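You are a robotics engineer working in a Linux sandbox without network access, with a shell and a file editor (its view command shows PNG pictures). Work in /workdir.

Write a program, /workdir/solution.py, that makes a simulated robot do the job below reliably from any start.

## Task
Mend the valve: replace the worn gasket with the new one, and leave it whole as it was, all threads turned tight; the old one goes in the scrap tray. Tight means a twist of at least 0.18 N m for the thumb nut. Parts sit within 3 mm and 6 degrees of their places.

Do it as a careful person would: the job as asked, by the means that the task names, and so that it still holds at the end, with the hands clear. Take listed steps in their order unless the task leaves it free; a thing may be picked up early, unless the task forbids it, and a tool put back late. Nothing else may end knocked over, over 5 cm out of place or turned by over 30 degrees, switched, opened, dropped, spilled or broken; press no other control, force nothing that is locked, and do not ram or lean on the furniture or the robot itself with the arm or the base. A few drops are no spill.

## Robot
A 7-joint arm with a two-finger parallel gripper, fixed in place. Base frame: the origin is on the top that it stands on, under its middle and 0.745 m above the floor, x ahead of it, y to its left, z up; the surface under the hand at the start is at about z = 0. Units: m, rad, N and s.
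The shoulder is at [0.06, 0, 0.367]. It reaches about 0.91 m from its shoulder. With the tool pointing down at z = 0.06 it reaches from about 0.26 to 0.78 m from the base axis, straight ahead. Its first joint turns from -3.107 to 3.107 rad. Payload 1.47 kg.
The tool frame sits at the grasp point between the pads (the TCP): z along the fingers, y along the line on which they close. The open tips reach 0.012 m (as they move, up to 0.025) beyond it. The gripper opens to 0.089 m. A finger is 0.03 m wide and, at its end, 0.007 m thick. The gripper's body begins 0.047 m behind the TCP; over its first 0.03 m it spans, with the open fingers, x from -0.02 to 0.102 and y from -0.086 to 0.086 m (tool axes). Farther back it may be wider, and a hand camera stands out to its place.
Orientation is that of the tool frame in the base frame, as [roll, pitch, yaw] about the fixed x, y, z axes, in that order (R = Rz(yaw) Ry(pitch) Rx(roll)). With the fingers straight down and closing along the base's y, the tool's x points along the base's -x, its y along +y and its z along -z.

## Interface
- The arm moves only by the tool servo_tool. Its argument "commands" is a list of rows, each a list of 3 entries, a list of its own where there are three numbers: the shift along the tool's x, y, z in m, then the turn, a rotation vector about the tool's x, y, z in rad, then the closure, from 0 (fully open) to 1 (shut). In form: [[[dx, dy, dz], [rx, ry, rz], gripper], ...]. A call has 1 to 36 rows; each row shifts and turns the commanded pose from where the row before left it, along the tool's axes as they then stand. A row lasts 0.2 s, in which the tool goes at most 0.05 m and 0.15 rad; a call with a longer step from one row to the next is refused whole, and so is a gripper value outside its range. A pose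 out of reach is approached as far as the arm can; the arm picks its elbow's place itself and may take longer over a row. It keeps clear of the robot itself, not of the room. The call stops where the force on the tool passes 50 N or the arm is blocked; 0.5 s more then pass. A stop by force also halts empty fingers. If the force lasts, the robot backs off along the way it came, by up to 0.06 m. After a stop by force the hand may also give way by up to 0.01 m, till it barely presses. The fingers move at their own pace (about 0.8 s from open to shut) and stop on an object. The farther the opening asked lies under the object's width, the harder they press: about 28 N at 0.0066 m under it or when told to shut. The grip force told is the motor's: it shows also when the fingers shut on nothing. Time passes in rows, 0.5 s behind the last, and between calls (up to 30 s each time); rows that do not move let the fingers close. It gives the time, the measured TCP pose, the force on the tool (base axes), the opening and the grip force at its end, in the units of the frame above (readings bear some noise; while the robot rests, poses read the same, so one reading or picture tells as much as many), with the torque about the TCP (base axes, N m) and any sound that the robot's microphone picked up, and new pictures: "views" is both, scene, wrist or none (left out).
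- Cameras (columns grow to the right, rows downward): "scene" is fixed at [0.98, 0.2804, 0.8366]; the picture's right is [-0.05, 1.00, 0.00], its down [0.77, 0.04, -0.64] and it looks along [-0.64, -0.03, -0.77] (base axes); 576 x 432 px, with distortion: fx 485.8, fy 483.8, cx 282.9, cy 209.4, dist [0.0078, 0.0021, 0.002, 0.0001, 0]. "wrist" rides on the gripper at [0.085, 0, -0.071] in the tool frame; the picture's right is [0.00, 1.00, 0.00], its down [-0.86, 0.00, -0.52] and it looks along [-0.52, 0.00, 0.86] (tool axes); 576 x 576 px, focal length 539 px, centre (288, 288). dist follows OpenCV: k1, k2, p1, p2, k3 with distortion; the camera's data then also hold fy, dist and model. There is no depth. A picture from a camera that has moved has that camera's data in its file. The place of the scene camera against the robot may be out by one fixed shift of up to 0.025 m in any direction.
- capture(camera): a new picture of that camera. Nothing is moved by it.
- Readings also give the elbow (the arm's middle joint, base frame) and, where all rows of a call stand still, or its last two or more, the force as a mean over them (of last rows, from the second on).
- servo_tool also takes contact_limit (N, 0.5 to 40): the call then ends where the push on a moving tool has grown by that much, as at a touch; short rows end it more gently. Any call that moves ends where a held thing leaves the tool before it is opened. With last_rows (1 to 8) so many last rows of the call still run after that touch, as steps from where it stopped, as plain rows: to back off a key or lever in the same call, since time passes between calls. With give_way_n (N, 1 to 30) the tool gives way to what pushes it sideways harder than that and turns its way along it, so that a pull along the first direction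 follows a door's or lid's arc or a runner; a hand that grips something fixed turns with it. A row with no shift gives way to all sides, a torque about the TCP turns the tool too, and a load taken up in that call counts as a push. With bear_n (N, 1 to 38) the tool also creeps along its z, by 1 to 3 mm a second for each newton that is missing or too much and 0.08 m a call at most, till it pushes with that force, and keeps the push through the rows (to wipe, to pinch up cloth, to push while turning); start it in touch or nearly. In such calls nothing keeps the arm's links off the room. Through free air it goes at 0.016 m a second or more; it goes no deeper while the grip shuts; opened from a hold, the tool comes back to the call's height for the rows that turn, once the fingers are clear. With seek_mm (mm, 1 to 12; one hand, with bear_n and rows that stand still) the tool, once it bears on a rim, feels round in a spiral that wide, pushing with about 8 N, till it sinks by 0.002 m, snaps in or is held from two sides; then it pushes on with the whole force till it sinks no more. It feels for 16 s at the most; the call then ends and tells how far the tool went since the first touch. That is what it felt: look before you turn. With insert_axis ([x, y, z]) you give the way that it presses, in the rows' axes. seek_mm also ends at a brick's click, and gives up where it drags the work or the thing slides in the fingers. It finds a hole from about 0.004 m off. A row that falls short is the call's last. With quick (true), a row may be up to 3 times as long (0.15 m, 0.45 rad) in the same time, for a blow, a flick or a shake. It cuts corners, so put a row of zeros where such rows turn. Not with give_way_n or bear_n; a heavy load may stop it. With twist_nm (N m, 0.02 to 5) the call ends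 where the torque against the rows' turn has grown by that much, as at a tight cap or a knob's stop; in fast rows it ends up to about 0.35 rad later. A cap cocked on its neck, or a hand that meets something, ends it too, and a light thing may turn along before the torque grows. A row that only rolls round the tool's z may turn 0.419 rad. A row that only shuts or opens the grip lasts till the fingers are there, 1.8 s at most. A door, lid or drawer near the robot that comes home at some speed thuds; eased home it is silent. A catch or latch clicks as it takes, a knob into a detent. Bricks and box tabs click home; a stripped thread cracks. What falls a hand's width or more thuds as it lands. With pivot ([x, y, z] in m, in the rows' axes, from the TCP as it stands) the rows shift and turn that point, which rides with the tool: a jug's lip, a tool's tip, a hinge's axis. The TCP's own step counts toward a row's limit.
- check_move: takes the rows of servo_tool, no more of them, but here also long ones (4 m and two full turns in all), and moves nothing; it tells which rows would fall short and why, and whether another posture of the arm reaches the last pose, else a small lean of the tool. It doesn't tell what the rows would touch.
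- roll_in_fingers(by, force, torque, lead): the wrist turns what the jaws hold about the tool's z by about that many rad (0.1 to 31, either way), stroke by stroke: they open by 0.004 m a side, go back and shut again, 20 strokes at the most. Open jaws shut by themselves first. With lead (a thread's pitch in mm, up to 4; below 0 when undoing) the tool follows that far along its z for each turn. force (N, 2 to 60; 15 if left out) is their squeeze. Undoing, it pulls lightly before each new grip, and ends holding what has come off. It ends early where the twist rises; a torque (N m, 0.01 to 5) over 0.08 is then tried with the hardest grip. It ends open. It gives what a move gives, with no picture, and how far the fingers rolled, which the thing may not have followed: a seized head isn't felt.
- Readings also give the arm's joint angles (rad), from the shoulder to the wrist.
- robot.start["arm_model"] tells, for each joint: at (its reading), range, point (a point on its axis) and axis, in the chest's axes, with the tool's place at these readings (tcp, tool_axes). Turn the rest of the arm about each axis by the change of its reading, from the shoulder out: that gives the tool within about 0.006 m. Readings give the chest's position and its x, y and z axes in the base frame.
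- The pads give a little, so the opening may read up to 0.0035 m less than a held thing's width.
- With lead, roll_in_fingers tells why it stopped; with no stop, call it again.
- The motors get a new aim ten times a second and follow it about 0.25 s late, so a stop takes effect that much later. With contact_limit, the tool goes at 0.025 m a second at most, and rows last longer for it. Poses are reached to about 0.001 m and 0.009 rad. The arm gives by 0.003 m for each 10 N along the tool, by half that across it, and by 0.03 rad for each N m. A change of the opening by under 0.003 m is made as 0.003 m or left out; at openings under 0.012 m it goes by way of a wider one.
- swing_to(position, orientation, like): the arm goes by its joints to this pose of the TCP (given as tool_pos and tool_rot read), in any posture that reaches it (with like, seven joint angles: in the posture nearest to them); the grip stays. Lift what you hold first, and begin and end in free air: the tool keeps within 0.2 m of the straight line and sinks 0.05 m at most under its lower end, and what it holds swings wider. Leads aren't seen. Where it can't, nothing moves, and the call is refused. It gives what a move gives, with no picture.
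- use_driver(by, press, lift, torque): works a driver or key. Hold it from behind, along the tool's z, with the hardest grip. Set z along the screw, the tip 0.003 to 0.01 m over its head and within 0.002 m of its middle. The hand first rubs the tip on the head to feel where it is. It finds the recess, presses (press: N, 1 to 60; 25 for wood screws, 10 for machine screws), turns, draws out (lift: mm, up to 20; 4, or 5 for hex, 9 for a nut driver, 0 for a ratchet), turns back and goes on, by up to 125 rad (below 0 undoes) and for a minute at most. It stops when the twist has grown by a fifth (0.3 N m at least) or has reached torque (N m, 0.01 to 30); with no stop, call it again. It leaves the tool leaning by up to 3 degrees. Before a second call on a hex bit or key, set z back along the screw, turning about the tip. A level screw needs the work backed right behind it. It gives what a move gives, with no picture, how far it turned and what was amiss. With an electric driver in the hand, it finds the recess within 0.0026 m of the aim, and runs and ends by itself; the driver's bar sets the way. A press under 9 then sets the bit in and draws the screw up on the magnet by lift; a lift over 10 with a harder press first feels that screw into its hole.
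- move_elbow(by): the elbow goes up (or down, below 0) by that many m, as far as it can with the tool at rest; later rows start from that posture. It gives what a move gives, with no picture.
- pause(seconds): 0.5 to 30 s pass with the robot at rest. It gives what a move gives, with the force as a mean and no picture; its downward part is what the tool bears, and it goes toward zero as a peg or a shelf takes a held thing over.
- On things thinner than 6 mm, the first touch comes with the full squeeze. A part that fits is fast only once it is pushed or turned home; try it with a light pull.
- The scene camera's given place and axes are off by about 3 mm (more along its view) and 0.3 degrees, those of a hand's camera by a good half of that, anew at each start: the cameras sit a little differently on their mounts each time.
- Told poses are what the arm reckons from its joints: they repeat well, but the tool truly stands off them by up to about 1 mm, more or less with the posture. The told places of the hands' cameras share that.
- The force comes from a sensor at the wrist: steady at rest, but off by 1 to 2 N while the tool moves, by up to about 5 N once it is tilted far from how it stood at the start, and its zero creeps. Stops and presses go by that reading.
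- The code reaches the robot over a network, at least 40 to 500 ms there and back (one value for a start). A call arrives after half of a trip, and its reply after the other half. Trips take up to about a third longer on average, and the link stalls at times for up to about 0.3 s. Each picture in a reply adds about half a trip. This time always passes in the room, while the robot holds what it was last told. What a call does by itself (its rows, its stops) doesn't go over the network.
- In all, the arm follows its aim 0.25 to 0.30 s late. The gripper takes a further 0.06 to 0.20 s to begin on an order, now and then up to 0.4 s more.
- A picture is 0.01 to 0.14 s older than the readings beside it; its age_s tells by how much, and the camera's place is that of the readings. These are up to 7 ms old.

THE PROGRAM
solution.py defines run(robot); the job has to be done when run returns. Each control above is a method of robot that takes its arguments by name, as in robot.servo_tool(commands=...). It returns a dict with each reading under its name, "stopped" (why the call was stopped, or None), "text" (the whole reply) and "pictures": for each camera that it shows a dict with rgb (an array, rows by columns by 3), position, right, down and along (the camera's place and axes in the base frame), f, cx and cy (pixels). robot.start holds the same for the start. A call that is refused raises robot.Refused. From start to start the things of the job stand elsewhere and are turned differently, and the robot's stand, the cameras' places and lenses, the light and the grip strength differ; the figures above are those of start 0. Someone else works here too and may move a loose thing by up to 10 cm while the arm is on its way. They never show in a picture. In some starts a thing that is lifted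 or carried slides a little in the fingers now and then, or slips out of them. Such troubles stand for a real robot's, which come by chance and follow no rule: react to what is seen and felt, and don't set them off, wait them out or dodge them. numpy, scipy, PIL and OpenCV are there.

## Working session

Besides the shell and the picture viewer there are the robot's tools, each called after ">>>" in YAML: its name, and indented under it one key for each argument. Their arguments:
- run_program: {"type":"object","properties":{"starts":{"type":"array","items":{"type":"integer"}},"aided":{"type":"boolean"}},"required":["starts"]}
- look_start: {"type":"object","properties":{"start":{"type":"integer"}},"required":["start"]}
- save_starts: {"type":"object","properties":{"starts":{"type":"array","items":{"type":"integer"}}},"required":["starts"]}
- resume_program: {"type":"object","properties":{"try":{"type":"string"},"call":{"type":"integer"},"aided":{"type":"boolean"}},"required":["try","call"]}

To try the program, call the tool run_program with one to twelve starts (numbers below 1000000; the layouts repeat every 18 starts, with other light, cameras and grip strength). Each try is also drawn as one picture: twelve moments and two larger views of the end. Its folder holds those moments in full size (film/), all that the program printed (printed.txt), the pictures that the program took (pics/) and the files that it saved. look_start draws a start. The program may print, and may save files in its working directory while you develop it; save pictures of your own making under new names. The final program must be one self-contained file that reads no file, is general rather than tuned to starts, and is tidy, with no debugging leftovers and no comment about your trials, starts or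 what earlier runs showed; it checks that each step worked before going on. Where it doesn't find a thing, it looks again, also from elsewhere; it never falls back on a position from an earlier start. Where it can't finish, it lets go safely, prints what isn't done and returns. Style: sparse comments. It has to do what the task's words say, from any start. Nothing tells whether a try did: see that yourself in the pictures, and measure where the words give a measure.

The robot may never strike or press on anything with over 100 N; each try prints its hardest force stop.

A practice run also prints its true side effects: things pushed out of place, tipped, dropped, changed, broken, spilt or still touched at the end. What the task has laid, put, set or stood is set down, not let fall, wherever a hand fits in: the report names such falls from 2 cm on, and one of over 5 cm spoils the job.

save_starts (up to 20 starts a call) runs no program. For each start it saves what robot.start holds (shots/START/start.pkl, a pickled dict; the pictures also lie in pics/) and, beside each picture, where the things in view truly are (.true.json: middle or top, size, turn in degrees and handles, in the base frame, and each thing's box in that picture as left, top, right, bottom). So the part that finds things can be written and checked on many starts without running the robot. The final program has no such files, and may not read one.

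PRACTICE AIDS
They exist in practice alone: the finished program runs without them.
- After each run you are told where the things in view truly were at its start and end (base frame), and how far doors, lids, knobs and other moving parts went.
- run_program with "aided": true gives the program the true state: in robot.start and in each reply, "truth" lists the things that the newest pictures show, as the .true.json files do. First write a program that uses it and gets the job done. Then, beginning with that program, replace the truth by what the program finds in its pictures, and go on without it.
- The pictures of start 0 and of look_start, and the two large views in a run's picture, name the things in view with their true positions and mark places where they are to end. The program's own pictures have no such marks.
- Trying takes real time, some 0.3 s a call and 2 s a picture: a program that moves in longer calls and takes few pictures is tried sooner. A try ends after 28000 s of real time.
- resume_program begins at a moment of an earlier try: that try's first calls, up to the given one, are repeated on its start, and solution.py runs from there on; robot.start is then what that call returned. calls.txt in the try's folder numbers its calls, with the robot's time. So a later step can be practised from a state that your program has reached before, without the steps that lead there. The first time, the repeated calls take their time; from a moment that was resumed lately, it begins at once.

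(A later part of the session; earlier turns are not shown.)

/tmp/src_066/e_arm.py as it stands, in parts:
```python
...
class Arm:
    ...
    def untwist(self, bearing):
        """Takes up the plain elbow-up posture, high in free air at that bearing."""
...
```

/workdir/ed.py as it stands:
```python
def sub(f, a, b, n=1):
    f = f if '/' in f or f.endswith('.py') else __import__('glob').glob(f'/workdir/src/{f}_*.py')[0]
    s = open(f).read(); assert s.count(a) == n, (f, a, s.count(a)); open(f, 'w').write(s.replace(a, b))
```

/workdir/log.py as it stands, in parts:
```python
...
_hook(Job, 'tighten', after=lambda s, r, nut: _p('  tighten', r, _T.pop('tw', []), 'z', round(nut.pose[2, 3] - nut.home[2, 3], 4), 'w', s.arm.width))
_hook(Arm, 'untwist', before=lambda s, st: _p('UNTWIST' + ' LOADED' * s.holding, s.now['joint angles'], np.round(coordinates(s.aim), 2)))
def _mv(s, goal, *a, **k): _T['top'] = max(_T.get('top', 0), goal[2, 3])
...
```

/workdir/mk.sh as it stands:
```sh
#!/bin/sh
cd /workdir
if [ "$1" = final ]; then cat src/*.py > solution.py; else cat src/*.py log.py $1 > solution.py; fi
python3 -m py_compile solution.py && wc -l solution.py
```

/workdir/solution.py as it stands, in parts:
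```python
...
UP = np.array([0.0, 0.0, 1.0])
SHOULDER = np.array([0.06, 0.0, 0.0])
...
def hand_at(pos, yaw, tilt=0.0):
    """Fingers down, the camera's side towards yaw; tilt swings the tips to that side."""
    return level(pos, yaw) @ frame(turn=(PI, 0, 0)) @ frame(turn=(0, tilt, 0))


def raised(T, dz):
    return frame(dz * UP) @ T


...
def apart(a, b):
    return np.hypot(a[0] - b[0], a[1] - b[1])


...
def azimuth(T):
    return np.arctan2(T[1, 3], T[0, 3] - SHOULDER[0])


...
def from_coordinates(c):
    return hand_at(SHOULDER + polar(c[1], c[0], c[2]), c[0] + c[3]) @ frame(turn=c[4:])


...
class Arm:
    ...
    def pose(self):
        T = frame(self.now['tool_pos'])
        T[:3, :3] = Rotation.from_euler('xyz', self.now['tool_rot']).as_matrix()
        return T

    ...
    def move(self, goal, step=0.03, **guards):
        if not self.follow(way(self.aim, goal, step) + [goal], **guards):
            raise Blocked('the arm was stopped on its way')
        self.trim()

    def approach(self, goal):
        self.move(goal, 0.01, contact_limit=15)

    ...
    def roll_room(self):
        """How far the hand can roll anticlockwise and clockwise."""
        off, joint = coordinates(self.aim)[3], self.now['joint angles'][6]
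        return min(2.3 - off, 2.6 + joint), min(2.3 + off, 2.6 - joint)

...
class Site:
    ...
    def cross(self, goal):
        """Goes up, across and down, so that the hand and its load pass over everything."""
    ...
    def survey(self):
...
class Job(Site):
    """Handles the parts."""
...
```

```bash
cd /workdir && sed -n '41,60p;167,183p;240,296p' runs/068_start239/log.txt | cut -c1-260; echo; echo 275; grep -n -A14 "CARRY thumb" runs/068_start275/log.txt | sed -n '61,78p' | cut -c1-200; echo 243; grep -B6 -A6 CRAMPED runs/068_start243/log.txt | cut -c1-260
```

```text
 85  245.7 CARRY thumb nut
 87  252.1     at [-0.6   0.55  0.39  0.    0.3 ] over 0.39 [ 0.48  0.05 -1.09  1.92  0.05  0.9  -0.04]
 88  252.1   recheck #22 [1.0] 
 88  252.1   reach thumb nut [-1.02  0.2   0.12  0.76  0.    0.   -0.  ] awk 1.64
 90  267.1     at [-1.02  0.2   0.18  0.76  0.  ] over 0.39 [-0.28 -1.21 -1.02  3.08 -1.01  1.24 -0.07]
 90  267.1     at [-1.02  0.2   0.18  0.76  0.  ] over 0.00 [-0.28 -1.21 -1.02  3.08 -1.01  1.24 -0.07]
 91  267.1   see thumb nut #23 [0.87] shift 0.2 [163.3, -167.4, 86.0] [0.0, -0.0, -45.0] | true [0.163, -0.168, 0.096] yaw -45.0 tilt 0 err [0.3, 0.6, -0.5] dyaw 0.0
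 93  269.9   see thumb nut #24 [0.81] shift 0.4 [163.6, -167.2, 85.9] [0.0, -0.0, -45.0] | true [0.163, -0.168, 0.096] yaw -45.0 tilt 0 err [0.6, 0.8, -0.6] dyaw 0.0
 96  273.8   hand thumb nut #25 [0.65, 0.65] chg [0.2, -0.4, -0.0] [-0.0, 0.0, -0.0] w 0.0252 28.3 | true [0.163, -0.168, 0.096] yaw -45.0 tilt 0 err [0.5, 0.7, -0.7] dyaw 0.0
117  348.6   unscrewed 6.5
121  364.2     at [-0.43  0.57  0.05  0.41  0.  ] over 0.20 [ 1.99 -1.05 -2.29  1.72 -1.01  0.87  0.18]
122  364.2   hand thumb nut #26 [0.76, 0.76] chg [-0.2, -0.0, -1.2] [0.1, 0.0, -0.0] w 0.0248 27.8 | true [0.576, -0.237, 0.021] yaw 60.0 tilt 0 err [0.0, 0.0, -0.1] dyaw 0.0
124  368.2     servo_tool {'contact_limit': 4} z 0.0355 F [-0.2, 0.0, 0.4] T 0.0 w 0.0248 [] stopped in row 10: touch; cp now lies on the row's line, as far along as the tool got
124  368.2   put [576.9, -237.7, -0.1] [-0.1, 0.1, -120.2] home [163.5, -167.3, 85.8] [-0.0, 0.0, -45.1] q [2.0, -1.073, -2.311, 1.71, -1.028, 0.86, 0.195]
127  371.3   see thumb nut #27 [0.87] shift 0.5 [576.7, -238.2, -0.3] [-0.1, 0.1, -120.2] | true [0.577, -0.238, 0.01] yaw 60.0 tilt 0 err [-0.3, -0.2, -0.8] dyaw 0.0
127  371.3 CARRY thumb nut
129  378.4     at [-0.43  0.59  0.4   0.    0.4 ] over 0.40 [ 1.46 -0.39 -1.73  1.85 -0.55  0.88  0.36]
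130  378.4   recheck #28 [1.0] 
130  378.4   reach thumb nut [-0.93  0.33  0.12 -0.38  0.    0.   -0.  ] awk 0.18
132  393.1     at [-0.93  0.33  0.18 -0.38  0.  ] over 0.40 [ 0.3  -0.59 -1.3   2.69 -0.82  0.83  0.99]
339  905.0 CARRY thumb nut
339  905.0   reach thumb nut [-0.43  0.57  0.03  0.43  0.   -0.   -0.  ] awk 0.04
341  912.6     at [-0.43  0.57  0.09  0.43 -0.  ] over 0.16 [-0.67  0.69  0.26  1.81 -0.27  0.67 -0.25]
341  912.6     at [-0.43  0.57  0.09  0.43 -0.  ] over 0.00 [-0.67  0.69  0.26  1.81 -0.27  0.67 -0.25]
342  912.6   see thumb nut #72 [0.84] shift 0.3 [576.4, -238.3, -0.5] [-0.1, 0.1, -120.2] | true [0.577, -0.238, 0.01] yaw 60.0 tilt 0 err [-0.6, -0.4, -1.0] dyaw 0.0
344  915.5   see thumb nut #73 [0.83] shift 0.4 [576.3, -237.9, -0.5] [-0.1, 0.1, -120.2] | true [0.577, -0.238, 0.01] yaw 60.0 tilt 0 err [-0.7, 0.0, -1.0] dyaw 0.0
347  919.1   hand thumb nut #74 [0.55, 0.56] chg [-0.4, -0.4, 0.1] [-0.1, -0.1, 0.0] w 0.0248 28.3 | true [0.577, -0.238, 0.01] yaw 60.0 tilt 0 err [-0.7, 0.7, -0.8] dyaw 0.0
351  930.5     servo_tool {'contact_limit': 15} z 0.1949 F [0.1, 0.4, -0.4] T 0.0 w 0.0248 ["out of reach, approached as far as the arm can: row 2 (row 2: the arm would meet the robot's body; short by 0.004 m and 0.0 rad)"] 
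351  930.5 RAISE CRAMPED a pose is out of reach
351  930.5 UNTWIST LOADED [-1.412, -0.972, 0.552, 3.103, 0.534, 1.005, -1.124] [-1.02  0.2   0.19  0.76  0.   -0.   -0.  ]
354  946.5 SWING [-1.014, -0.091, -0.002, 2.018, -0.002, 1.215, -0.002]
356  958.7     servo_tool {'contact_limit': 15} z 0.1919 F [-0.2, -0.1, 0.1] T -0.01 w 0.0248 ["out of reach, approached as far as the arm can: row 24 (row 24: the arm would meet the robot's body; short by 0.008 m and 0.0 rad)"] 
356  958.7 RAISE CRAMPED a pose is out of reach
360  974.2     at [-0.43  0.57  0.05  0.43  0.  ] over 0.20 [-0.99  0.9   0.62  1.76 -0.73  0.73  0.02]
361  974.2   hand thumb nut #75 [0.67, 0.66] chg [0.1, -0.2, -0.1] [-0.1, -0.0, 0.0] w 0.0248 28.1 | true [0.578, -0.237, 0.03] yaw 61.0 tilt 0 err [-0.9, 0.4, -1.0] dyaw 0.0
363  979.3     servo_tool {'contact_limit': 4} z 0.034 F [0.1, 0.2, 0.5] T -0.01 w 0.0248 [] stopped in row 15: touch; cp now lies on the row's line, as far along as the tool got
363  979.3   put [577.3, -237.5, -0.4] [-0.3, 0.4, -120.2] home [163.5, -167.3, 85.8] [-0.0, 0.0, -45.1] q [-0.958, 0.939, 0.583, 1.737, -0.747, 0.702, 0.035]
446 1210.0     at [-0.52  0.54  0.19  0.09  0.3 ] over 0.36 [-1.22  0.37  0.68  2.2  -0.49  0.39  0.26]
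448 1212.1     at [-0.44  0.64  0.19  0.01  0.3 ] over 0.19 [-0.97  0.63  0.59  1.8  -0.6   0.57  0.39]
449 1212.1     make_out 3 q 0.94 ('[576.9, -236.7, -0.6] [0.6, -1.0, 47.2]', 'lean 1', 'bottom -0.7') # [93, 94, 95]
449 1212.1   examined True
449 1212.1   found #92 [1.0] [576.9, -237.0, 0.0] [0.0, -0.0, -120.7] lean 0 | true [0.578, -0.237, 0.01] yaw 63.0 tilt 0 err [-1.1, 0.0, -0.5] dyaw 0.0
449 1212.1   recheck #92 [] 
449 1212.1   reach thumb nut [-0.43  0.57  0.03  0.42 -0.    0.   -0.  ] awk 0.04
451 1222.0     at [-0.43  0.57  0.09  0.42  0.  ] over 0.19 [-0.98  0.8   0.62  1.78 -0.64  0.78 -0.02]
451 1222.0     at [-0.43  0.57  0.09  0.42  0.  ] over 0.00 [-0.98  0.8   0.62  1.78 -0.64  0.78 -0.02]
452 1222.0 RAISE LOST the thumb nut is not where it was
454 1224.9 FIND thumb nut
456 1230.8     at [-0.43  0.59  0.4   0.    0.4 ] over 0.40 [-1.23  0.13  0.84  1.88 -0.14  0.78  0.09]
457 1230.8   EXAMINE thumb nut [573.1, -158.9, -0.2] [0.0, -0.0, 0.0] lean 0 | true [0.575, -0.159, 0.01] yaw 57.0 tilt 0 err [-1.9, 0.1, -0.7] dyaw 0.0
459 1235.9     at [-0.2   0.57  0.36 -0.1   0.3 ] over 0.40 [-1.08  0.18  0.94  1.92 -0.25  0.83  0.27]
461 1238.1     at [-0.38  0.55  0.36  0.08  0.3 ] over 0.36 [-1.26  0.05  0.88  2.02 -0.02  0.8  -0.08]
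464 1241.2     at [-0.32  0.61  0.36  0.02  0.4 ] over 0.36 [-1.13  0.27  0.88  1.86 -0.3   0.72  0.18]
465 1241.2     make_out 3 q 0.99 ('[571.1, -160.4, -1.0] [-2.5, 7.3, -0.0]', 'lean 8', 'bottom -2.0') # [98, 99, 100]
465 1241.2   examined True
465 1241.2   found #97 [0.0, 0.0, 0.0] [573.3, -159.6, 0.0] [0.0, -0.0, -120.7] lean 0 | true [0.575, -0.159, 0.01] yaw 57.0 tilt 0 err [-1.7, -0.6, -0.5] dyaw 0.0
465 1241.2 TURNOVER thumb nut
467 1254.9     at [-0.69  0.61  0.4   0.    0.5 ] over 0.40 [-1.35  0.12  0.68  1.93 -0.12  0.62  0.08]
468 1254.9   recheck #101 [0.63] 
468 1254.9   reach thumb nut [-0.32  0.54  0.03 -1.    0.   -0.52 -0.  ] awk 3.10
471 1280.3     at [-0.32  0.54  0.1  -1.   -0.52] over 0.40 [-0.94  0.95  0.62  1.53 -0.11  1.13  0.94]
474 1287.5     at [-0.32  0.54  0.1  -1.   -0.52] over 0.18 [-0.93  0.94  0.61  1.54 -0.1   1.12  0.93]
475 1287.5   see thumb nut #102 [0.92] shift 1.0 [574.3, -159.4, 0.2] [0.0, -0.0, -120.7] | true [0.575, -0.159, 0.01] yaw 57.0 tilt 0 err [-0.7, -0.4, -0.3] dyaw 0.0
477 1290.3   see thumb nut #103 [0.72] shift 1.1 [574.9, -160.3, 0.4] [0.0, -0.0, -120.7] | true [0.575, -0.159, 0.01] yaw 57.0 tilt 0 err [-0.1, -1.3, -0.1] dyaw 0.0
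480 1294.6   hand thumb nut #104 [0.28, 0.4] chg [-4.9, -1.7, 0.9] [9.0, -5.8, 0.0] w 0.026 27.2 | true [0.575, -0.159, 0.01] yaw 57.0 tilt 0 err [0.2, 5.3, 0.7] dyaw 0.0
484 1309.8     at [-0.93  0.6   0.06  1.62 -0.42] over 0.18 [-1.23  0.97  0.56  1.55 -1.08  1.06 -0.84]
487 1317.1   turned [409.3, -484.2, 1.6] [12.7, -9.8, -4.9] lean 16 hand [-0.93  0.6   0.03  1.62 -0.   -0.42 -0.  ]
487 1317.1 FIND thumb nut
489 1326.8     at [-0.95  0.62  0.4   0.    0.4 ] over 0.40 [-1.57  0.23  0.68  1.75 -0.21  0.81  0.13]
490 1326.8   EXAMINE thumb nut [412.7, -480.9, 0.2] [9.8, -1.5, -4.2] lean 10 | true [0.414, -0.484, 0.01] yaw 172.0 tilt 0 err [-1.7, 1.5, -0.4] dyaw 0.0
492 1338.1     at [-0.88  0.56  0.19 -0.06  0.3 ] over 0.40 [-1.44  0.38  0.55  2.14 -0.51  0.41  0.44]
494 1340.3     at [-1.04  0.6   0.19  0.1   0.3 ] over 0.19 [-1.59  0.52  0.56  1.96 -0.48  0.48  0.22]
496 1342.4     at [-0.9   0.66  0.19 -0.04  0.3 ] over 0.19 [-1.33  0.68  0.51  1.68 -0.55  0.61  0.39]
497 1342.4     make_out 3 q 0.98 ('[413.3, -482.8, -1.3] [0.1, -1.1, 4.4]', 'lean 1', 'bottom -1.5') # [106, 107, 108]
497 1342.4   examined True
497 1342.4   found #105 [1.0] [413.0, -482.9, 0.0] [0.0, -0.0, -4.9] lean 0 | true [0.414, -0.484, 0.01] yaw 172.0 tilt 0 err [-1.0, 1.1, -0.5] dyaw 0.0
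497 1342.4   reach thumb nut [-0.94  0.6   0.03  1.38  0.   -0.    0.  ] awk 0.18
499 1354.4     at [-0.94  0.6   0.09  1.38 -0.  ] over 0.19 [-1.52  0.93  0.73  1.62 -0.75  0.89 -0.94]
499 1354.4     at [-0.94  0.6   0.09  1.38 -0.  ] over 0.00 [-1.52  0.93  0.73  1.62 -0.75  0.89 -0.94]
500 1354.4   see thumb nut #109 [0.89] shift 0.8 [413.3, -483.6, -0.3] [0.0, -0.0, -4.9] | true [0.414, -0.484, 0.01] yaw 172.0 tilt 0 err [-0.7, 0.4, -0.8] dyaw 0.0
502 1357.2   see thumb nut #110 [0.8] shift 0.4 [413.3, -483.4, -0.7] [0.0, -0.0, -4.9] | true [0.414, -0.484, 0.01] yaw 172.0 tilt 0 err [-0.7, 0.6, -1.2] dyaw 0.0
505 1361.1   hand thumb nut #111 [0.62, 0.62] chg [-0.7, 0.5, -0.1] [-0.0, 0.1, 0.0] w 0.0252 28.1 | true [0.413, -0.483, 0.01] yaw 173.0 tilt 0 err [-0.2, 0.1, -1.1] dyaw 0.0
508 1370.0     servo_tool {} z 0.1647 F [0.5, -0.3, -0.1] T 0.0 w 0.0252 ["out of reach, approached as far as the arm can: row 19 (row 19: the arm would meet the robot's body; short by 0.009 m and 0.0 rad)"] 
508 1370.0 RAISE CRAMPED a pose is out of reach
508 1370.0 UNTWIST LOADED [-1.311, -0.747, 0.478, 3.131, 0.469, 0.756, -1.567] [-1.01  0.2   0.16  1.28 -0.   -0.    0.  ]
511 1386.0 SWING [-1.007, -0.089, -0.009, 2.016, -0.002, 1.218, 0.005]
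513 1400.6     at [-1.02  0.2   0.14  1.28 -0.  ] over 0.37 [-0.37 -0.86 -1.04  3.12 -1.04  0.87 -0.65]
514 1400.6   hand thumb nut #112 [0.72, 0.73] chg [-0.1, 0.0, -0.1] [-0.1, 0.2, 0.0] w 0.0252 27.9 | true [0.164, -0.169, 0.116] yaw 163.0 tilt 0 err [-0.9, 0.5, -0.2] dyaw 0.0
516 1404.5     servo_tool {'contact_limit': 4} z 0.126 F [0.3, -0.6, -0.2] T -0.05 w 0.0252 [] stopped in row 9: touch; cp now lies on the row's line, as far along as the tool got
516 1404.5   put [163.3, -167.5, 92.1] [-0.1, -0.2, -15.1] home [163.5, -167.3, 85.8] [-0.0, 0.0, -45.1] q [-0.346, -0.757, -1.115, 3.129, -1.107, 0.756, -0.623]
519 1415.3     servo_tool {'contact_limit': 4} z 0.125 F [1.3, 0.0, -2.1] T -0.03 w 0.026 [] stopped in row 4: touch; cp now lies on the row's line, as far along as the tool got
520 1416.4   thread taken
538 1486.7     servo_tool {'twist_nm': 0.18} z 0.1195 F [0.2, -0.2, 0.1] T -0.02 w 0.0244 [] stopped in row 9: the torque grew by the amount asked; cp is now the measured one
541 1490.6   tighten True [0.22, 0.39, 0.37] z 0.0001 w 0.0244

275
166:337  915.6 CARRY thumb nut
167-337  915.6   reach thumb nut [-0.44  0.6   0.03 -1.48 -0.    0.   -0.  ] awk 0.29
168-340  927.3     at [-0.44  0.6   0.09 -1.48  0.  ] over 0.21 [-0.71  0.8   0.32  1.62 -0.34  0.77  1.69]
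169-340  927.3     at [-0.44  0.6   0.09 -1.48  0.  ] over 0.00 [-0.71  0.8   0.32  1.62 -0.34  0.77  1.69]
170-341  927.3   see thumb nut #71 [0.97] shift 0.5 [607.0, -257.4, 0.1] [0.1, -0.2, -139.9] | true [0.607, -0.257, 0.01] yaw 59.0 tilt 0 err [0.0, -0.3, -0.4] dyaw 0.0
171-343  930.3   see thumb nut #72 [0.96] shift 0.1 [607.1, -257.2, 0.1] [0.1, -0.2, -139.9] | true [0.607, -0.257, 0.01] yaw 59.0 tilt 0 err [0.1, -0.2, -0.4] dyaw 0.0
172-346  934.4   hand thumb nut #73 [0.93, 0.91] chg [0.4, 0.5, -0.3] [-0.0, 0.1, 0.0] w 0.0253 28.1 | true [0.607, -0.257, 0.01] yaw 59.0 tilt 0 err [0.4, -0.4, -0.6] dyaw 0.0
173-350  949.1     at [-1.02  0.2   0.14  0.76  0.  ] over 0.20 [-0.36 -0.87 -1.06  3.13 -1.06  0.87 -0.12]
174-351  949.1   hand thumb nut #74 [0.61, 0.61] chg [-0.0, -0.0, -0.0] [-0.0, 0.0, 0.0] w 0.0253 27.8 | true [0.164, -0.168, 0.115] yaw 153.0 tilt 0 err [0.2, 0.6, -0.1] dyaw 0.0
175-353  953.2     servo_tool {'contact_limit': 4} z 0.1263 F [1.2, 0.8, 1.2] T 0.01 w 0.0253 [] stopped in row 9: touch; cp now lies on the row's line, as far along as the tool got
176-353  953.2   put [163.5, -167.7, 92.2] [-0.0, -0.3, -45.0] home [163.5, -167.7, 86.1] [-0.0, 0.0, -45.1] q [-0.333, -0.77, -1.131, 3.126, -1.121, 0.77, -0.093]
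177-356  964.6     servo_tool {'contact_limit': 4} z 0.1253 F [1.1, 0.4, 0.9] T 0.04 w 0.0255 [] stopped in row 3: touch; cp now lies on the row's line, as far along as the tool got
178-357  965.8   thread taken
179-375 1035.7     servo_tool {'twist_nm': 0.18} z 0.1193 F [-1.5, 2.6, 6.2] T -0.08 w 0.0239 [] stopped in row 8: the torque grew by the amount asked; cp is now the measured one
180-379 1041.0   tighten True [0.1, 0.26, 0.31, 0.32] z 0.0001 w 0.0239
181:381 1044.0 CARRY thumb nut
182-381 1044.0   reach thumb nut [-0.46  0.53  0.03  0.12  0.    0.    0.  ] awk 0.52
183-384 1055.6     at [-0.46  0.53  0.09  0.12  0.  ] over 0.19 [ 1.93 -0.81 -2.33  1.92 -0.83  0.79  0.42]
243
 82  258.0   put [353.3, -291.9, 0.5] [-0.0, 0.2, 160.1] home [325.9, -97.7, 86.5] [0.1, -0.0, -45.0] q [0.024, 0.677, -0.684, 2.33, 1.044, 0.48, -0.777]
 85  261.3   see thumb nut #21 [0.88] shift 0.4 [353.0, -292.1, 0.2] [-0.0, 0.2, 160.1] | true [0.354, -0.292, 0.01] yaw -123.0 tilt 0 err [-1.0, -0.1, -0.3] dyaw 0.0
 85  261.3 CARRY thumb nut
 85  261.3   recheck #21 [] 
 85  261.3   reach thumb nut [-0.76  0.19  0.12  0.5   0.   -0.    0.  ] awk 1.53
 88  268.8     servo_tool {'contact_limit': 15} z 0.186 F [0.0, 0.0, 0.1] T 0.0 w 0.0376 ["out of reach, approached as far as the arm can: row 2 (row 2: the arm would meet the robot's body; short by 0.007 m and 0.0 rad)"] 
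 88  268.8 RAISE CRAMPED a pose is out of reach
 88  268.8 UNTWIST [1.864, 1.056, -2.403, 3.115, 0.73, 1.08, -0.998] [-0.76  0.19  0.19  0.5   0.   -0.   -0.  ]
 91  286.6 SWING [-0.735, -0.089, -0.03, 2.014, 0.003, 1.218, -0.003]
 93  299.5     at [-0.76  0.19  0.18  0.5  -0.  ] over 0.37 [-0.37 -0.96 -0.6   3.15 -0.6   0.96 -0.1 ]
 93  299.5     at [-0.76  0.19  0.18  0.5  -0.  ] over 0.00 [-0.37 -0.96 -0.6   3.15 -0.6   0.96 -0.1 ]
 94  299.5   see thumb nut #22 [0.84] shift 0.5 [198.4, -132.4, 86.0] [0.0, -0.0, -45.0] | true [0.199, -0.132, 0.096] yaw -45.0 tilt 0 err [-0.6, -0.4, -0.5] dyaw 0.0
 96  303.3   see thumb nut #23 [0.78] shift 1.1 [199.2, -131.7, 86.3] [0.0, -0.0, -45.0] | true [0.199, -0.132, 0.096] yaw -45.0 tilt 0 err [0.2, 0.3, -0.2] dyaw 0.0
```

```bash
cd /workdir && cp -r src /tmp/src_067 && cat > p_elbow.py <<'EOF'


def _swing(arm, bearing, swivel):
    station = from_coordinates([bearing, 0.45, 0.37, 0, 0, 0, 0])
    with suppress(Cramped):
        arm.move(raised(arm.aim, max(station[2, 3] - arm.aim[2, 3], 0)))
    with suppress(Cramped):
        arm.approach(station)
    like = [float(bearing - swivel), 0, float(swivel), 1.9, 0, 1.2, 0]
    angles = Rotation.from_matrix(station[:3, :3]).as_euler('xyz')
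    arm.now = arm.robot.swing_to(position=station[:3, 3].tolist(), orientation=angles.tolist(), like=like)
    arm.aim, arm.readings = arm.pose, 1


def run(robot):
    job = Job(robot)
    job.survey()
    arm = job.arm
    nut = min(job.nuts, key=lambda n: apart(n.pose[:3, 3], SHOULDER))
    arm.opening = nut.hold.opening
    b = azimuth(nut.pose)
    print('near nut', round(b, 2), round(apart(nut.pose[:3, 3], SHOULDER), 3))
    for swivel in (0.0, -0.6, 0.6):
        for off in (0.76, -2.13, 0.23):
            goal = hand_at(nut.pose[:3, 3] + 0.05 * UP, b + off)
            _swing(arm, b, swivel)
            q0 = np.round(arm.now['joint angles'][:3], 2)
            try:
                job.cross(goal)
                res = 'ok'
                arm.approach(raised(goal, -0.014))
                room = arm.roll_room()
                res += ' room %.1f %.1f' % room
            except Blocked as e:
                res = 'FAIL z %.3f' % arm.aim[2, 3]
            print(swivel, off, q0, res, np.round(arm.now['joint angles'], 2))
EOF
cat src/*.py p_elbow.py > solution.py && python -m py_compile solution.py
```

```text
(no output)
```

>>> run_program:
  starts: [239,243,237]
  aided: true

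```text
start 239: the program ran to its end; ended at 344 s after 72 calls; force stops 0; side effects: none; picture: runs/069_start239/film.png
truly, at the start (base frame, m): new gasket middle [0.383, -0.334, 0.005], turned 57.0 degrees; valve lid middle [0.247, -0.178, 0.1], turned -45.0 degrees; thumb nut middle [0.291, -0.134, 0.095], turned -45.0 degrees; thumb nut middle [0.163, -0.168, 0.096], turned -45.0 degrees; thumb nut middle [0.257, -0.261, 0.096], turned -45.0 degrees; valve handle middle [0.237, -0.187, 0.145], turned -45.0 degrees; valve scrap top [0.541, -0.4, 0.004], turned -45.0 degrees
truly, at the end (base frame, m): new gasket middle [0.383, -0.334, 0.005], turned 57.0 degrees; valve lid middle [0.247, -0.178, 0.1], turned -45.0 degrees; thumb nut middle [0.291, -0.134, 0.095], turned -45.0 degrees; thumb nut middle [0.163, -0.168, 0.096], turned -45.0 degrees; thumb nut middle [0.257, -0.261, 0.096], turned -45.0 degrees; valve handle middle [0.237, -0.187, 0.145], turned -45.0 degrees; valve scrap top [0.541, -0.4, 0.004], turned -45.0 degrees; leaflet middle [0.426, 0.045, 0.133], turned -54.0 degrees
near nut -1.02 0.197
0.0 0.76 [-0.96 -0.09 -0.06] ok room 1.5 2.7 [-0.33 -0.71 -1.12  3.12 -1.09  0.72 -0.1 ]
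0.0 -2.13 [-1.01 -0.09 -0.01] FAIL z 0.195 [-1.42 -0.99  0.56  3.11  0.55  1.02  1.75]
0.0 0.23 [-1.17 -0.09  0.15] FAIL z 0.189 [-1.37 -0.95  0.51  3.12  0.5   0.96 -0.57]
-0.6 0.76 [-0.46 -0.1  -0.53] ok room 1.5 2.7 [-0.33 -0.7  -1.12  3.12 -1.1   0.71 -0.09]
-0.6 -2.13 [-0.45 -0.1  -0.54] FAIL z 0.201 [-1.44 -1.02  0.58  3.09  0.56  1.06  1.74]
-0.6 0.23 [-0.46 -0.1  -0.54] ok room 2.1 2.2 [-0.34 -0.69 -1.1   3.12 -1.08  0.69  0.42]
0.6 0.76 [-1.55 -0.1   0.51] FAIL z 0.186 [-1.36 -0.93  0.5   3.13  0.49  0.94 -1.09]
0.6 -2.13 [-1.66 -0.11  0.62] FAIL z 0.197 [-1.43 -1.    0.56  3.1   0.55  1.03  1.74]
0.6 0.23 [-1.54 -0.1   0.5 ] FAIL z 0.190 [-1.37 -0.95  0.51  3.12  0.5   0.97 -0.57]

start 243: the program crashed; ended at 310 s after 65 calls; force stops 0; side effects: none; picture: runs/069_start243/film.png
truly, at the start (base frame, m): new gasket middle [0.364, -0.388, 0.005], turned 171.0 degrees; valve lid middle [0.282, -0.142, 0.1], turned -45.0 degrees; thumb nut middle [0.326, -0.098, 0.095], turned -45.0 degrees; thumb nut middle [0.199, -0.132, 0.096], turned -45.0 degrees; thumb nut middle [0.292, -0.225, 0.096], turned -45.0 degrees; valve handle middle [0.272, -0.152, 0.145], turned -45.0 degrees; valve scrap top [0.576, -0.364, 0.004], turned -45.0 degrees
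truly, at the end (base frame, m): new gasket middle [0.364, -0.388, 0.005], turned 171.0 degrees; valve lid middle [0.282, -0.142, 0.1], turned -45.0 degrees; thumb nut middle [0.326, -0.098, 0.095], turned -45.0 degrees; thumb nut middle [0.199, -0.132, 0.096], turned -45.0 degrees; thumb nut middle [0.292, -0.225, 0.096], turned -45.0 degrees; valve handle middle [0.272, -0.152, 0.145], turned -45.0 degrees; valve scrap top [0.576, -0.364, 0.004], turned -45.0 degrees; leaflet middle [0.411, 0.072, 0.133], turned -30.0 degrees
near nut -0.76 0.192
0.0 0.76 [-0.74 -0.09 -0.03] ok room 1.5 2.6 [ 0.04 -1.03 -1.34  3.11 -1.32  1.04  0.01]
0.0 -2.13 [-0.74 -0.09 -0.02] FAIL z 0.221 [-1.35 -1.2   0.69  3.05  0.66  1.27  1.59]
0.0 0.23 [-0.82 -0.09  0.06] ok room 2.1 2.0 [ 0.08 -1.14 -1.41  3.1  -1.39  1.15  0.57]
-0.6 0.76 [-0.2  -0.1  -0.54] ok room 1.5 2.6 [ 0.09 -1.21 -1.43  3.1  -1.42  1.21  0.05]
-0.6 -2.13 [-0.22 -0.11 -0.52] ok room 4.4 -0.2 [-0.14 -0.72 -1.07  3.15 -1.08  0.71  2.76]
-0.6 0.23 [-0.23 -0.1  -0.51] ok room 2.1 2.1 [ 0.04 -1.03 -1.34  3.11 -1.32  1.04  0.55]
0.6 0.76 [-1.26 -0.1   0.48] FAIL z 0.316 [-1.33 -1.19  0.42  2.82  0.38  1.49 -1.21]
Traceback (most recent call last):
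  File "solution.py", line 1662, in run
    _swing(arm, b, swivel)
    ~~~~~~^^^^^^^^^^^^^^^^
  File "solution.py", line 1642, in _swing
    arm.move(raised(arm.aim, max(station[2, 3] - arm.aim[2, 3], 0)))
    ~~~~~~~~^^^^^^^^^^^^^^^^^^^^^^^^^^^^^^^^^^^^^^^^^^^^^^^^^^^^^^^^
  File "solution.py", line 820, in move
    raise Blocked('the arm was stopped on its way')
<run_path>.Blocked: the arm was stopped on its way

start 237: the program ran to its end; ended at 330 s after 78 calls; force stops 0; side effects: none; picture: runs/069_start237/film.png
truly, at the start (base frame, m): new gasket middle [0.386, 0.32, 0.005], turned -60.0 degrees; valve rotor middle [0.223, 0.272, 0.106], turned 45.0 degrees; valve lid middle [0.213, 0.282, 0.1], turned 45.0 degrees; thumb nut middle [0.169, 0.326, 0.095], turned 45.0 degrees; thumb nut middle [0.203, 0.199, 0.096], turned 45.0 degrees; thumb nut middle [0.296, 0.292, 0.096], turned 45.0 degrees; valve handle middle [0.223, 0.272, 0.145], turned 45.0 degrees; valve scrap top [0.435, 0.576, 0.004], turned 45.0 degrees; scrap tray middle [0.435, 0.576, 0.011], turned 45.0 degrees
truly, at the end (base frame, m): new gasket middle [0.386, 0.32, 0.005], turned -60.0 degrees; valve rotor middle [0.223, 0.272, 0.106], turned 45.0 degrees; valve lid middle [0.213, 0.282, 0.1], turned 45.0 degrees; thumb nut middle [0.169, 0.326, 0.095], turned 45.0 degrees; thumb nut middle [0.203, 0.199, 0.096], turned 45.0 degrees; thumb nut middle [0.296, 0.292, 0.096], turned 45.0 degrees; valve handle middle [0.223, 0.272, 0.145], turned 45.0 degrees; valve scrap top [0.435, 0.576, 0.004], turned 45.0 degrees; leaflet middle [-0.02, 0.464, 0.133], turned 31.0 degrees
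near nut 0.95 0.245
0.0 0.76 [ 0.82 -0.09  0.13] ok room 1.5 3.1 [ 1.02 -0.25 -0.08  3.04 -0.05  0.35 -0.72]
0.0 -2.13 [ 0.88 -0.09  0.07] ok room 4.4 0.2 [ 0.59 -0.26  0.47  3.03  0.34  0.37  1.9 ]
0.0 0.23 [ 0.87 -0.09  0.08] ok room 2.1 2.5 [ 0.94 -0.24  0.01  3.04  0.    0.35 -0.24]
-0.6 0.76 [ 1.46 -0.11 -0.49] ok room 1.5 3.0 [ 1.51 -0.3  -0.73  3.02 -0.52  0.41 -0.42]
-0.6 -2.13 [ 1.46 -0.1  -0.49] ok room 4.4 0.2 [ 1.03 -0.25 -0.1   3.04 -0.07  0.35  2.18]
-0.6 0.23 [ 1.45 -0.1  -0.48] ok room 2.1 2.5 [ 1.38 -0.28 -0.56  3.03 -0.4   0.38  0.03]
0.6 0.76 [ 0.42 -0.11  0.51] ok room 1.5 3.1 [ 0.65 -0.26  0.38  3.03  0.27  0.36 -0.93]
0.6 -2.13 [ 0.41 -0.1   0.52] ok room 4.3 0.2 [ 0.28 -0.32  0.86  3.01  0.62  0.42  1.72]
0.6 0.23 [ 0.44 -0.1   0.49] ok room 2.1 2.5 [ 0.57 -0.26  0.48  3.03  0.34  0.38 -0.46]
```

```bash
cd /workdir && python - <<'EOF'
from ed import sub
sub('e', '''    def untwist(self, bearing):
        """Takes up the plain elbow-up posture, high in free air at that bearing."""''',
'''    def untwist(self, bearing, swivel):
        """Takes up the elbow-up posture, high in free air at that bearing; the third joint takes swivel of it."""''')
sub('e', "like = [float(bearing), 0, 0, 1.9, 0, 1.2, 0]", "like = [float(bearing - swivel), 0, float(swivel), 1.9, 0, 1.2, 0]")
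sub('g', '''        self.arm.untwist(bearing)
''', '''        close = apart(goal[:3, 3], SHOULDER) < 0.23  # the elbow then needs the room straight behind the shoulder
        self.arm.untwist(bearing, 0.7 * bearing * close)
''')
EOF
sed -i "s/before=lambda s, st: _p('UNTWIST'/before=lambda s, *st: _p('UNTWIST'/" log.py; diff -r src /tmp/src_067; ./mk.sh
```

```text
diff -r src/e_arm.py /tmp/src_067/e_arm.py
146,147c146,147
<     def untwist(self, bearing, swivel):
<         """Takes up the elbow-up posture, high in free air at that bearing; the third joint takes swivel of it."""
---
>     def untwist(self, bearing):
>         """Takes up the plain elbow-up posture, high in free air at that bearing."""
154c154
<         like = [float(bearing - swivel), 0, float(swivel), 1.9, 0, 1.2, 0]
---
>         like = [float(bearing), 0, 0, 1.9, 0, 1.2, 0]
diff -r src/g_job.py /tmp/src_067/g_job.py
48,49c48
<         close = apart(goal[:3, 3], SHOULDER) < 0.23  # the elbow then needs the room straight behind the shoulder
<         self.arm.untwist(bearing, 0.7 * bearing * close)
---
>         self.arm.untwist(bearing)
1736 solution.py
```

>>> run_program:
  starts: [239,243,221,225,242,293]
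  aided: true

```text
start 239: the program ran to its end; ended at 1288 s after 474 calls; force stops 0; side effects: none; picture: runs/070_start239/film.png
truly, at the start (base frame, m): new gasket middle [0.383, -0.334, 0.005], turned 57.0 degrees; valve lid middle [0.247, -0.178, 0.1], turned -45.0 degrees; thumb nut middle [0.291, -0.134, 0.095], turned -45.0 degrees; thumb nut middle [0.163, -0.168, 0.096], turned -45.0 degrees; thumb nut middle [0.257, -0.261, 0.096], turned -45.0 degrees; valve handle middle [0.237, -0.187, 0.145], turned -45.0 degrees; valve scrap top [0.541, -0.4, 0.004], turned -45.0 degrees
truly, at the end (base frame, m): valve lid middle [0.247, -0.178, 0.1], turned -45.0 degrees; thumb nut middle [0.291, -0.134, 0.096], turned 108.0 degrees; thumb nut middle [0.163, -0.168, 0.096], turned 28.0 degrees; thumb nut middle [0.257, -0.261, 0.096], turned 1.0 degrees; valve handle middle [0.237, -0.187, 0.145], turned -45.0 degrees; worn gasket middle [0.542, -0.399, 0.009], turned 48.0 degrees; valve scrap top [0.541, -0.4, 0.004], turned -45.0 degrees
474 1287.7 END cpu 31 {'UNTWIST': 4, 'CRAMPED': 1}

start 243: the program ran to its end; ended at 1298 s after 462 calls; force stops 0; side effects: none; picture: runs/070_start243/film.png
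truly, at the start (base frame, m): new gasket middle [0.364, -0.388, 0.005], turned 171.0 degrees; valve lid middle [0.282, -0.142, 0.1], turned -45.0 degrees; thumb nut middle [0.326, -0.098, 0.095], turned -45.0 degrees; thumb nut middle [0.199, -0.132, 0.096], turned -45.0 degrees; thumb nut middle [0.292, -0.225, 0.096], turned -45.0 degrees; valve handle middle [0.272, -0.152, 0.145], turned -45.0 degrees; valve scrap top [0.576, -0.364, 0.004], turned -45.0 degrees
truly, at the end (base frame, m): valve lid middle [0.282, -0.142, 0.1], turned -45.0 degrees; thumb nut middle [0.326, -0.098, 0.096], turned -48.0 degrees; thumb nut middle [0.199, -0.132, 0.096], turned 130.0 degrees; thumb nut middle [0.292, -0.225, 0.096], turned -68.0 degrees; valve handle middle [0.272, -0.152, 0.145], turned -45.0 degrees; worn gasket middle [0.577, -0.364, 0.009], turned 62.0 degrees; valve scrap top [0.577, -0.364, 0.004], turned -45.0 degrees; leaflet middle [0.411, 0.072, 0.133], turned -30.0 degrees
462 1297.5 END cpu 31 {'UNTWIST': 2}

start 221: the program ran to its end; ended at 2423 s after 886 calls; force stops 0; side effects: none; picture: runs/070_start221/film.png
truly, at the start (base frame, m): new gasket middle [0.383, -0.334, 0.005], turned 57.0 degrees; valve lid middle [0.247, -0.178, 0.1], turned -45.0 degrees; thumb nut middle [0.291, -0.134, 0.095], turned -45.0 degrees; thumb nut middle [0.164, -0.168, 0.096], turned -45.0 degrees; thumb nut middle [0.257, -0.261, 0.096], turned -45.0 degrees; valve handle middle [0.237, -0.187, 0.145], turned -45.0 degrees; valve scrap top [0.541, -0.399, 0.004], turned -45.0 degrees; leaflet middle [0.426, 0.045, 0.133], turned -54.0 degrees
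truly, at the end (base frame, m): valve lid middle [0.247, -0.178, 0.1], turned -45.0 degrees; thumb nut middle [0.291, -0.134, 0.096], turned 137.0 degrees; thumb nut middle [0.164, -0.168, 0.096], turned 74.0 degrees; thumb nut middle [0.257, -0.261, 0.096], turned 36.0 degrees; valve handle middle [0.238, -0.187, 0.145], turned -45.0 degrees; worn gasket middle [0.522, -0.435, 0.009], turned -16.0 degrees; valve scrap top [0.518, -0.433, 0.004], turned -54.0 degrees
879 2423.4 END cpu 145 {'FIND': 15, 'UNTWIST': 10, 'BLOCKED': 9, 'CRAMPED': 7, 'slipped': 3, 'TURNOVER': 6, 'REFUSED': 1, 'MOVED': 2}

start 225: the program ran to its end; ended at 1261 s after 468 calls; force stops 0; side effects: none; picture: runs/070_start225/film.png
truly, at the start (base frame, m): new gasket middle [0.364, -0.388, 0.005], turned 171.0 degrees; valve lid middle [0.282, -0.142, 0.1], turned -45.0 degrees; thumb nut middle [0.326, -0.098, 0.095], turned -45.0 degrees; thumb nut middle [0.199, -0.132, 0.096], turned -45.0 degrees; thumb nut middle [0.292, -0.225, 0.096], turned -45.0 degrees; valve handle middle [0.272, -0.152, 0.145], turned -45.0 degrees; valve scrap top [0.576, -0.364, 0.004], turned -45.0 degrees; leaflet middle [0.411, 0.072, 0.133], turned -30.0 degrees
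truly, at the end (base frame, m): valve lid middle [0.282, -0.143, 0.1], turned -45.0 degrees; thumb nut middle [0.326, -0.098, 0.096], turned 101.0 degrees; thumb nut middle [0.199, -0.132, 0.096], turned 117.0 degrees; thumb nut middle [0.292, -0.225, 0.096], turned -27.0 degrees; valve handle middle [0.272, -0.152, 0.145], turned -45.0 degrees; worn gasket middle [0.58, -0.365, 0.009], turned 62.0 degrees; valve scrap top [0.577, -0.364, 0.004], turned -45.0 degrees; leaflet middle [0.411, 0.072, 0.133], turned -30.0 degrees
468 1260.7 END cpu 32 {'UNTWIST': 4}

start 242: the program ran to its end; ended at 1307 s after 465 calls; force stops 0; side effects: none; picture: runs/070_start242/film.png
truly, at the start (base frame, m): new gasket middle [0.463, -0.026, 0.005], turned 171.0 degrees; valve lid middle [0.3, 0.099, 0.1], turned 0.0 degrees; thumb nut middle [0.3, 0.161, 0.095], turned 0.0 degrees; thumb nut middle [0.234, 0.047, 0.096], turned 0.0 degrees; thumb nut middle [0.366, 0.047, 0.096], turned 0.0 degrees; valve handle middle [0.3, 0.085, 0.145], turned 0.0 degrees; valve scrap top [0.665, 0.15, 0.004], turned 0.0 degrees
truly, at the end (base frame, m): valve lid middle [0.3, 0.099, 0.1], turned 0.0 degrees; thumb nut middle [0.3, 0.161, 0.096], turned -170.0 degrees; thumb nut middle [0.234, 0.047, 0.096], turned 175.0 degrees; thumb nut middle [0.366, 0.047, 0.096], turned 8.0 degrees; valve handle middle [0.3, 0.085, 0.145], turned 0.0 degrees; worn gasket middle [0.665, 0.151, 0.009], turned 100.0 degrees; valve scrap top [0.666, 0.15, 0.004], turned 0.0 degrees
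465 1307.2 END cpu 32 {'UNTWIST': 3}

start 293: the program ran to its end; ended at 1223 s after 473 calls; force stops 0; side effects: none; picture: runs/070_start293/film.png
truly, at the start (base frame, m): new gasket middle [0.383, -0.334, 0.005], turned 57.0 degrees; valve rotor middle [0.237, -0.187, 0.106], turned -45.0 degrees; valve lid middle [0.247, -0.178, 0.1], turned -45.0 degrees; thumb nut middle [0.291, -0.134, 0.095], turned -45.0 degrees; thumb nut middle [0.164, -0.168, 0.096], turned -45.0 degrees; thumb nut middle [0.257, -0.261, 0.096], turned -45.0 degrees; valve handle middle [0.237, -0.187, 0.145], turned -45.0 degrees; valve scrap top [0.541, -0.399, 0.004], turned -45.0 degrees; scrap tray middle [0.541, -0.399, 0.011], turned -45.0 degrees
truly, at the end (base frame, m): valve rotor middle [0.237, -0.188, 0.106], turned -46.0 degrees; valve lid middle [0.247, -0.178, 0.1], turned -45.0 degrees; thumb nut middle [0.291, -0.134, 0.096], turned 143.0 degrees; thumb nut middle [0.164, -0.168, 0.096], turned 34.0 degrees; thumb nut middle [0.257, -0.261, 0.096], turned 7.0 degrees; valve handle middle [0.237, -0.188, 0.145], turned -45.0 degrees; worn gasket middle [0.543, -0.398, 0.009], turned 48.0 degrees; valve scrap top [0.541, -0.399, 0.004], turned -45.0 degrees
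473 1223.2 END cpu 32 {'UNTWIST': 4, 'CRAMPED': 1}
```

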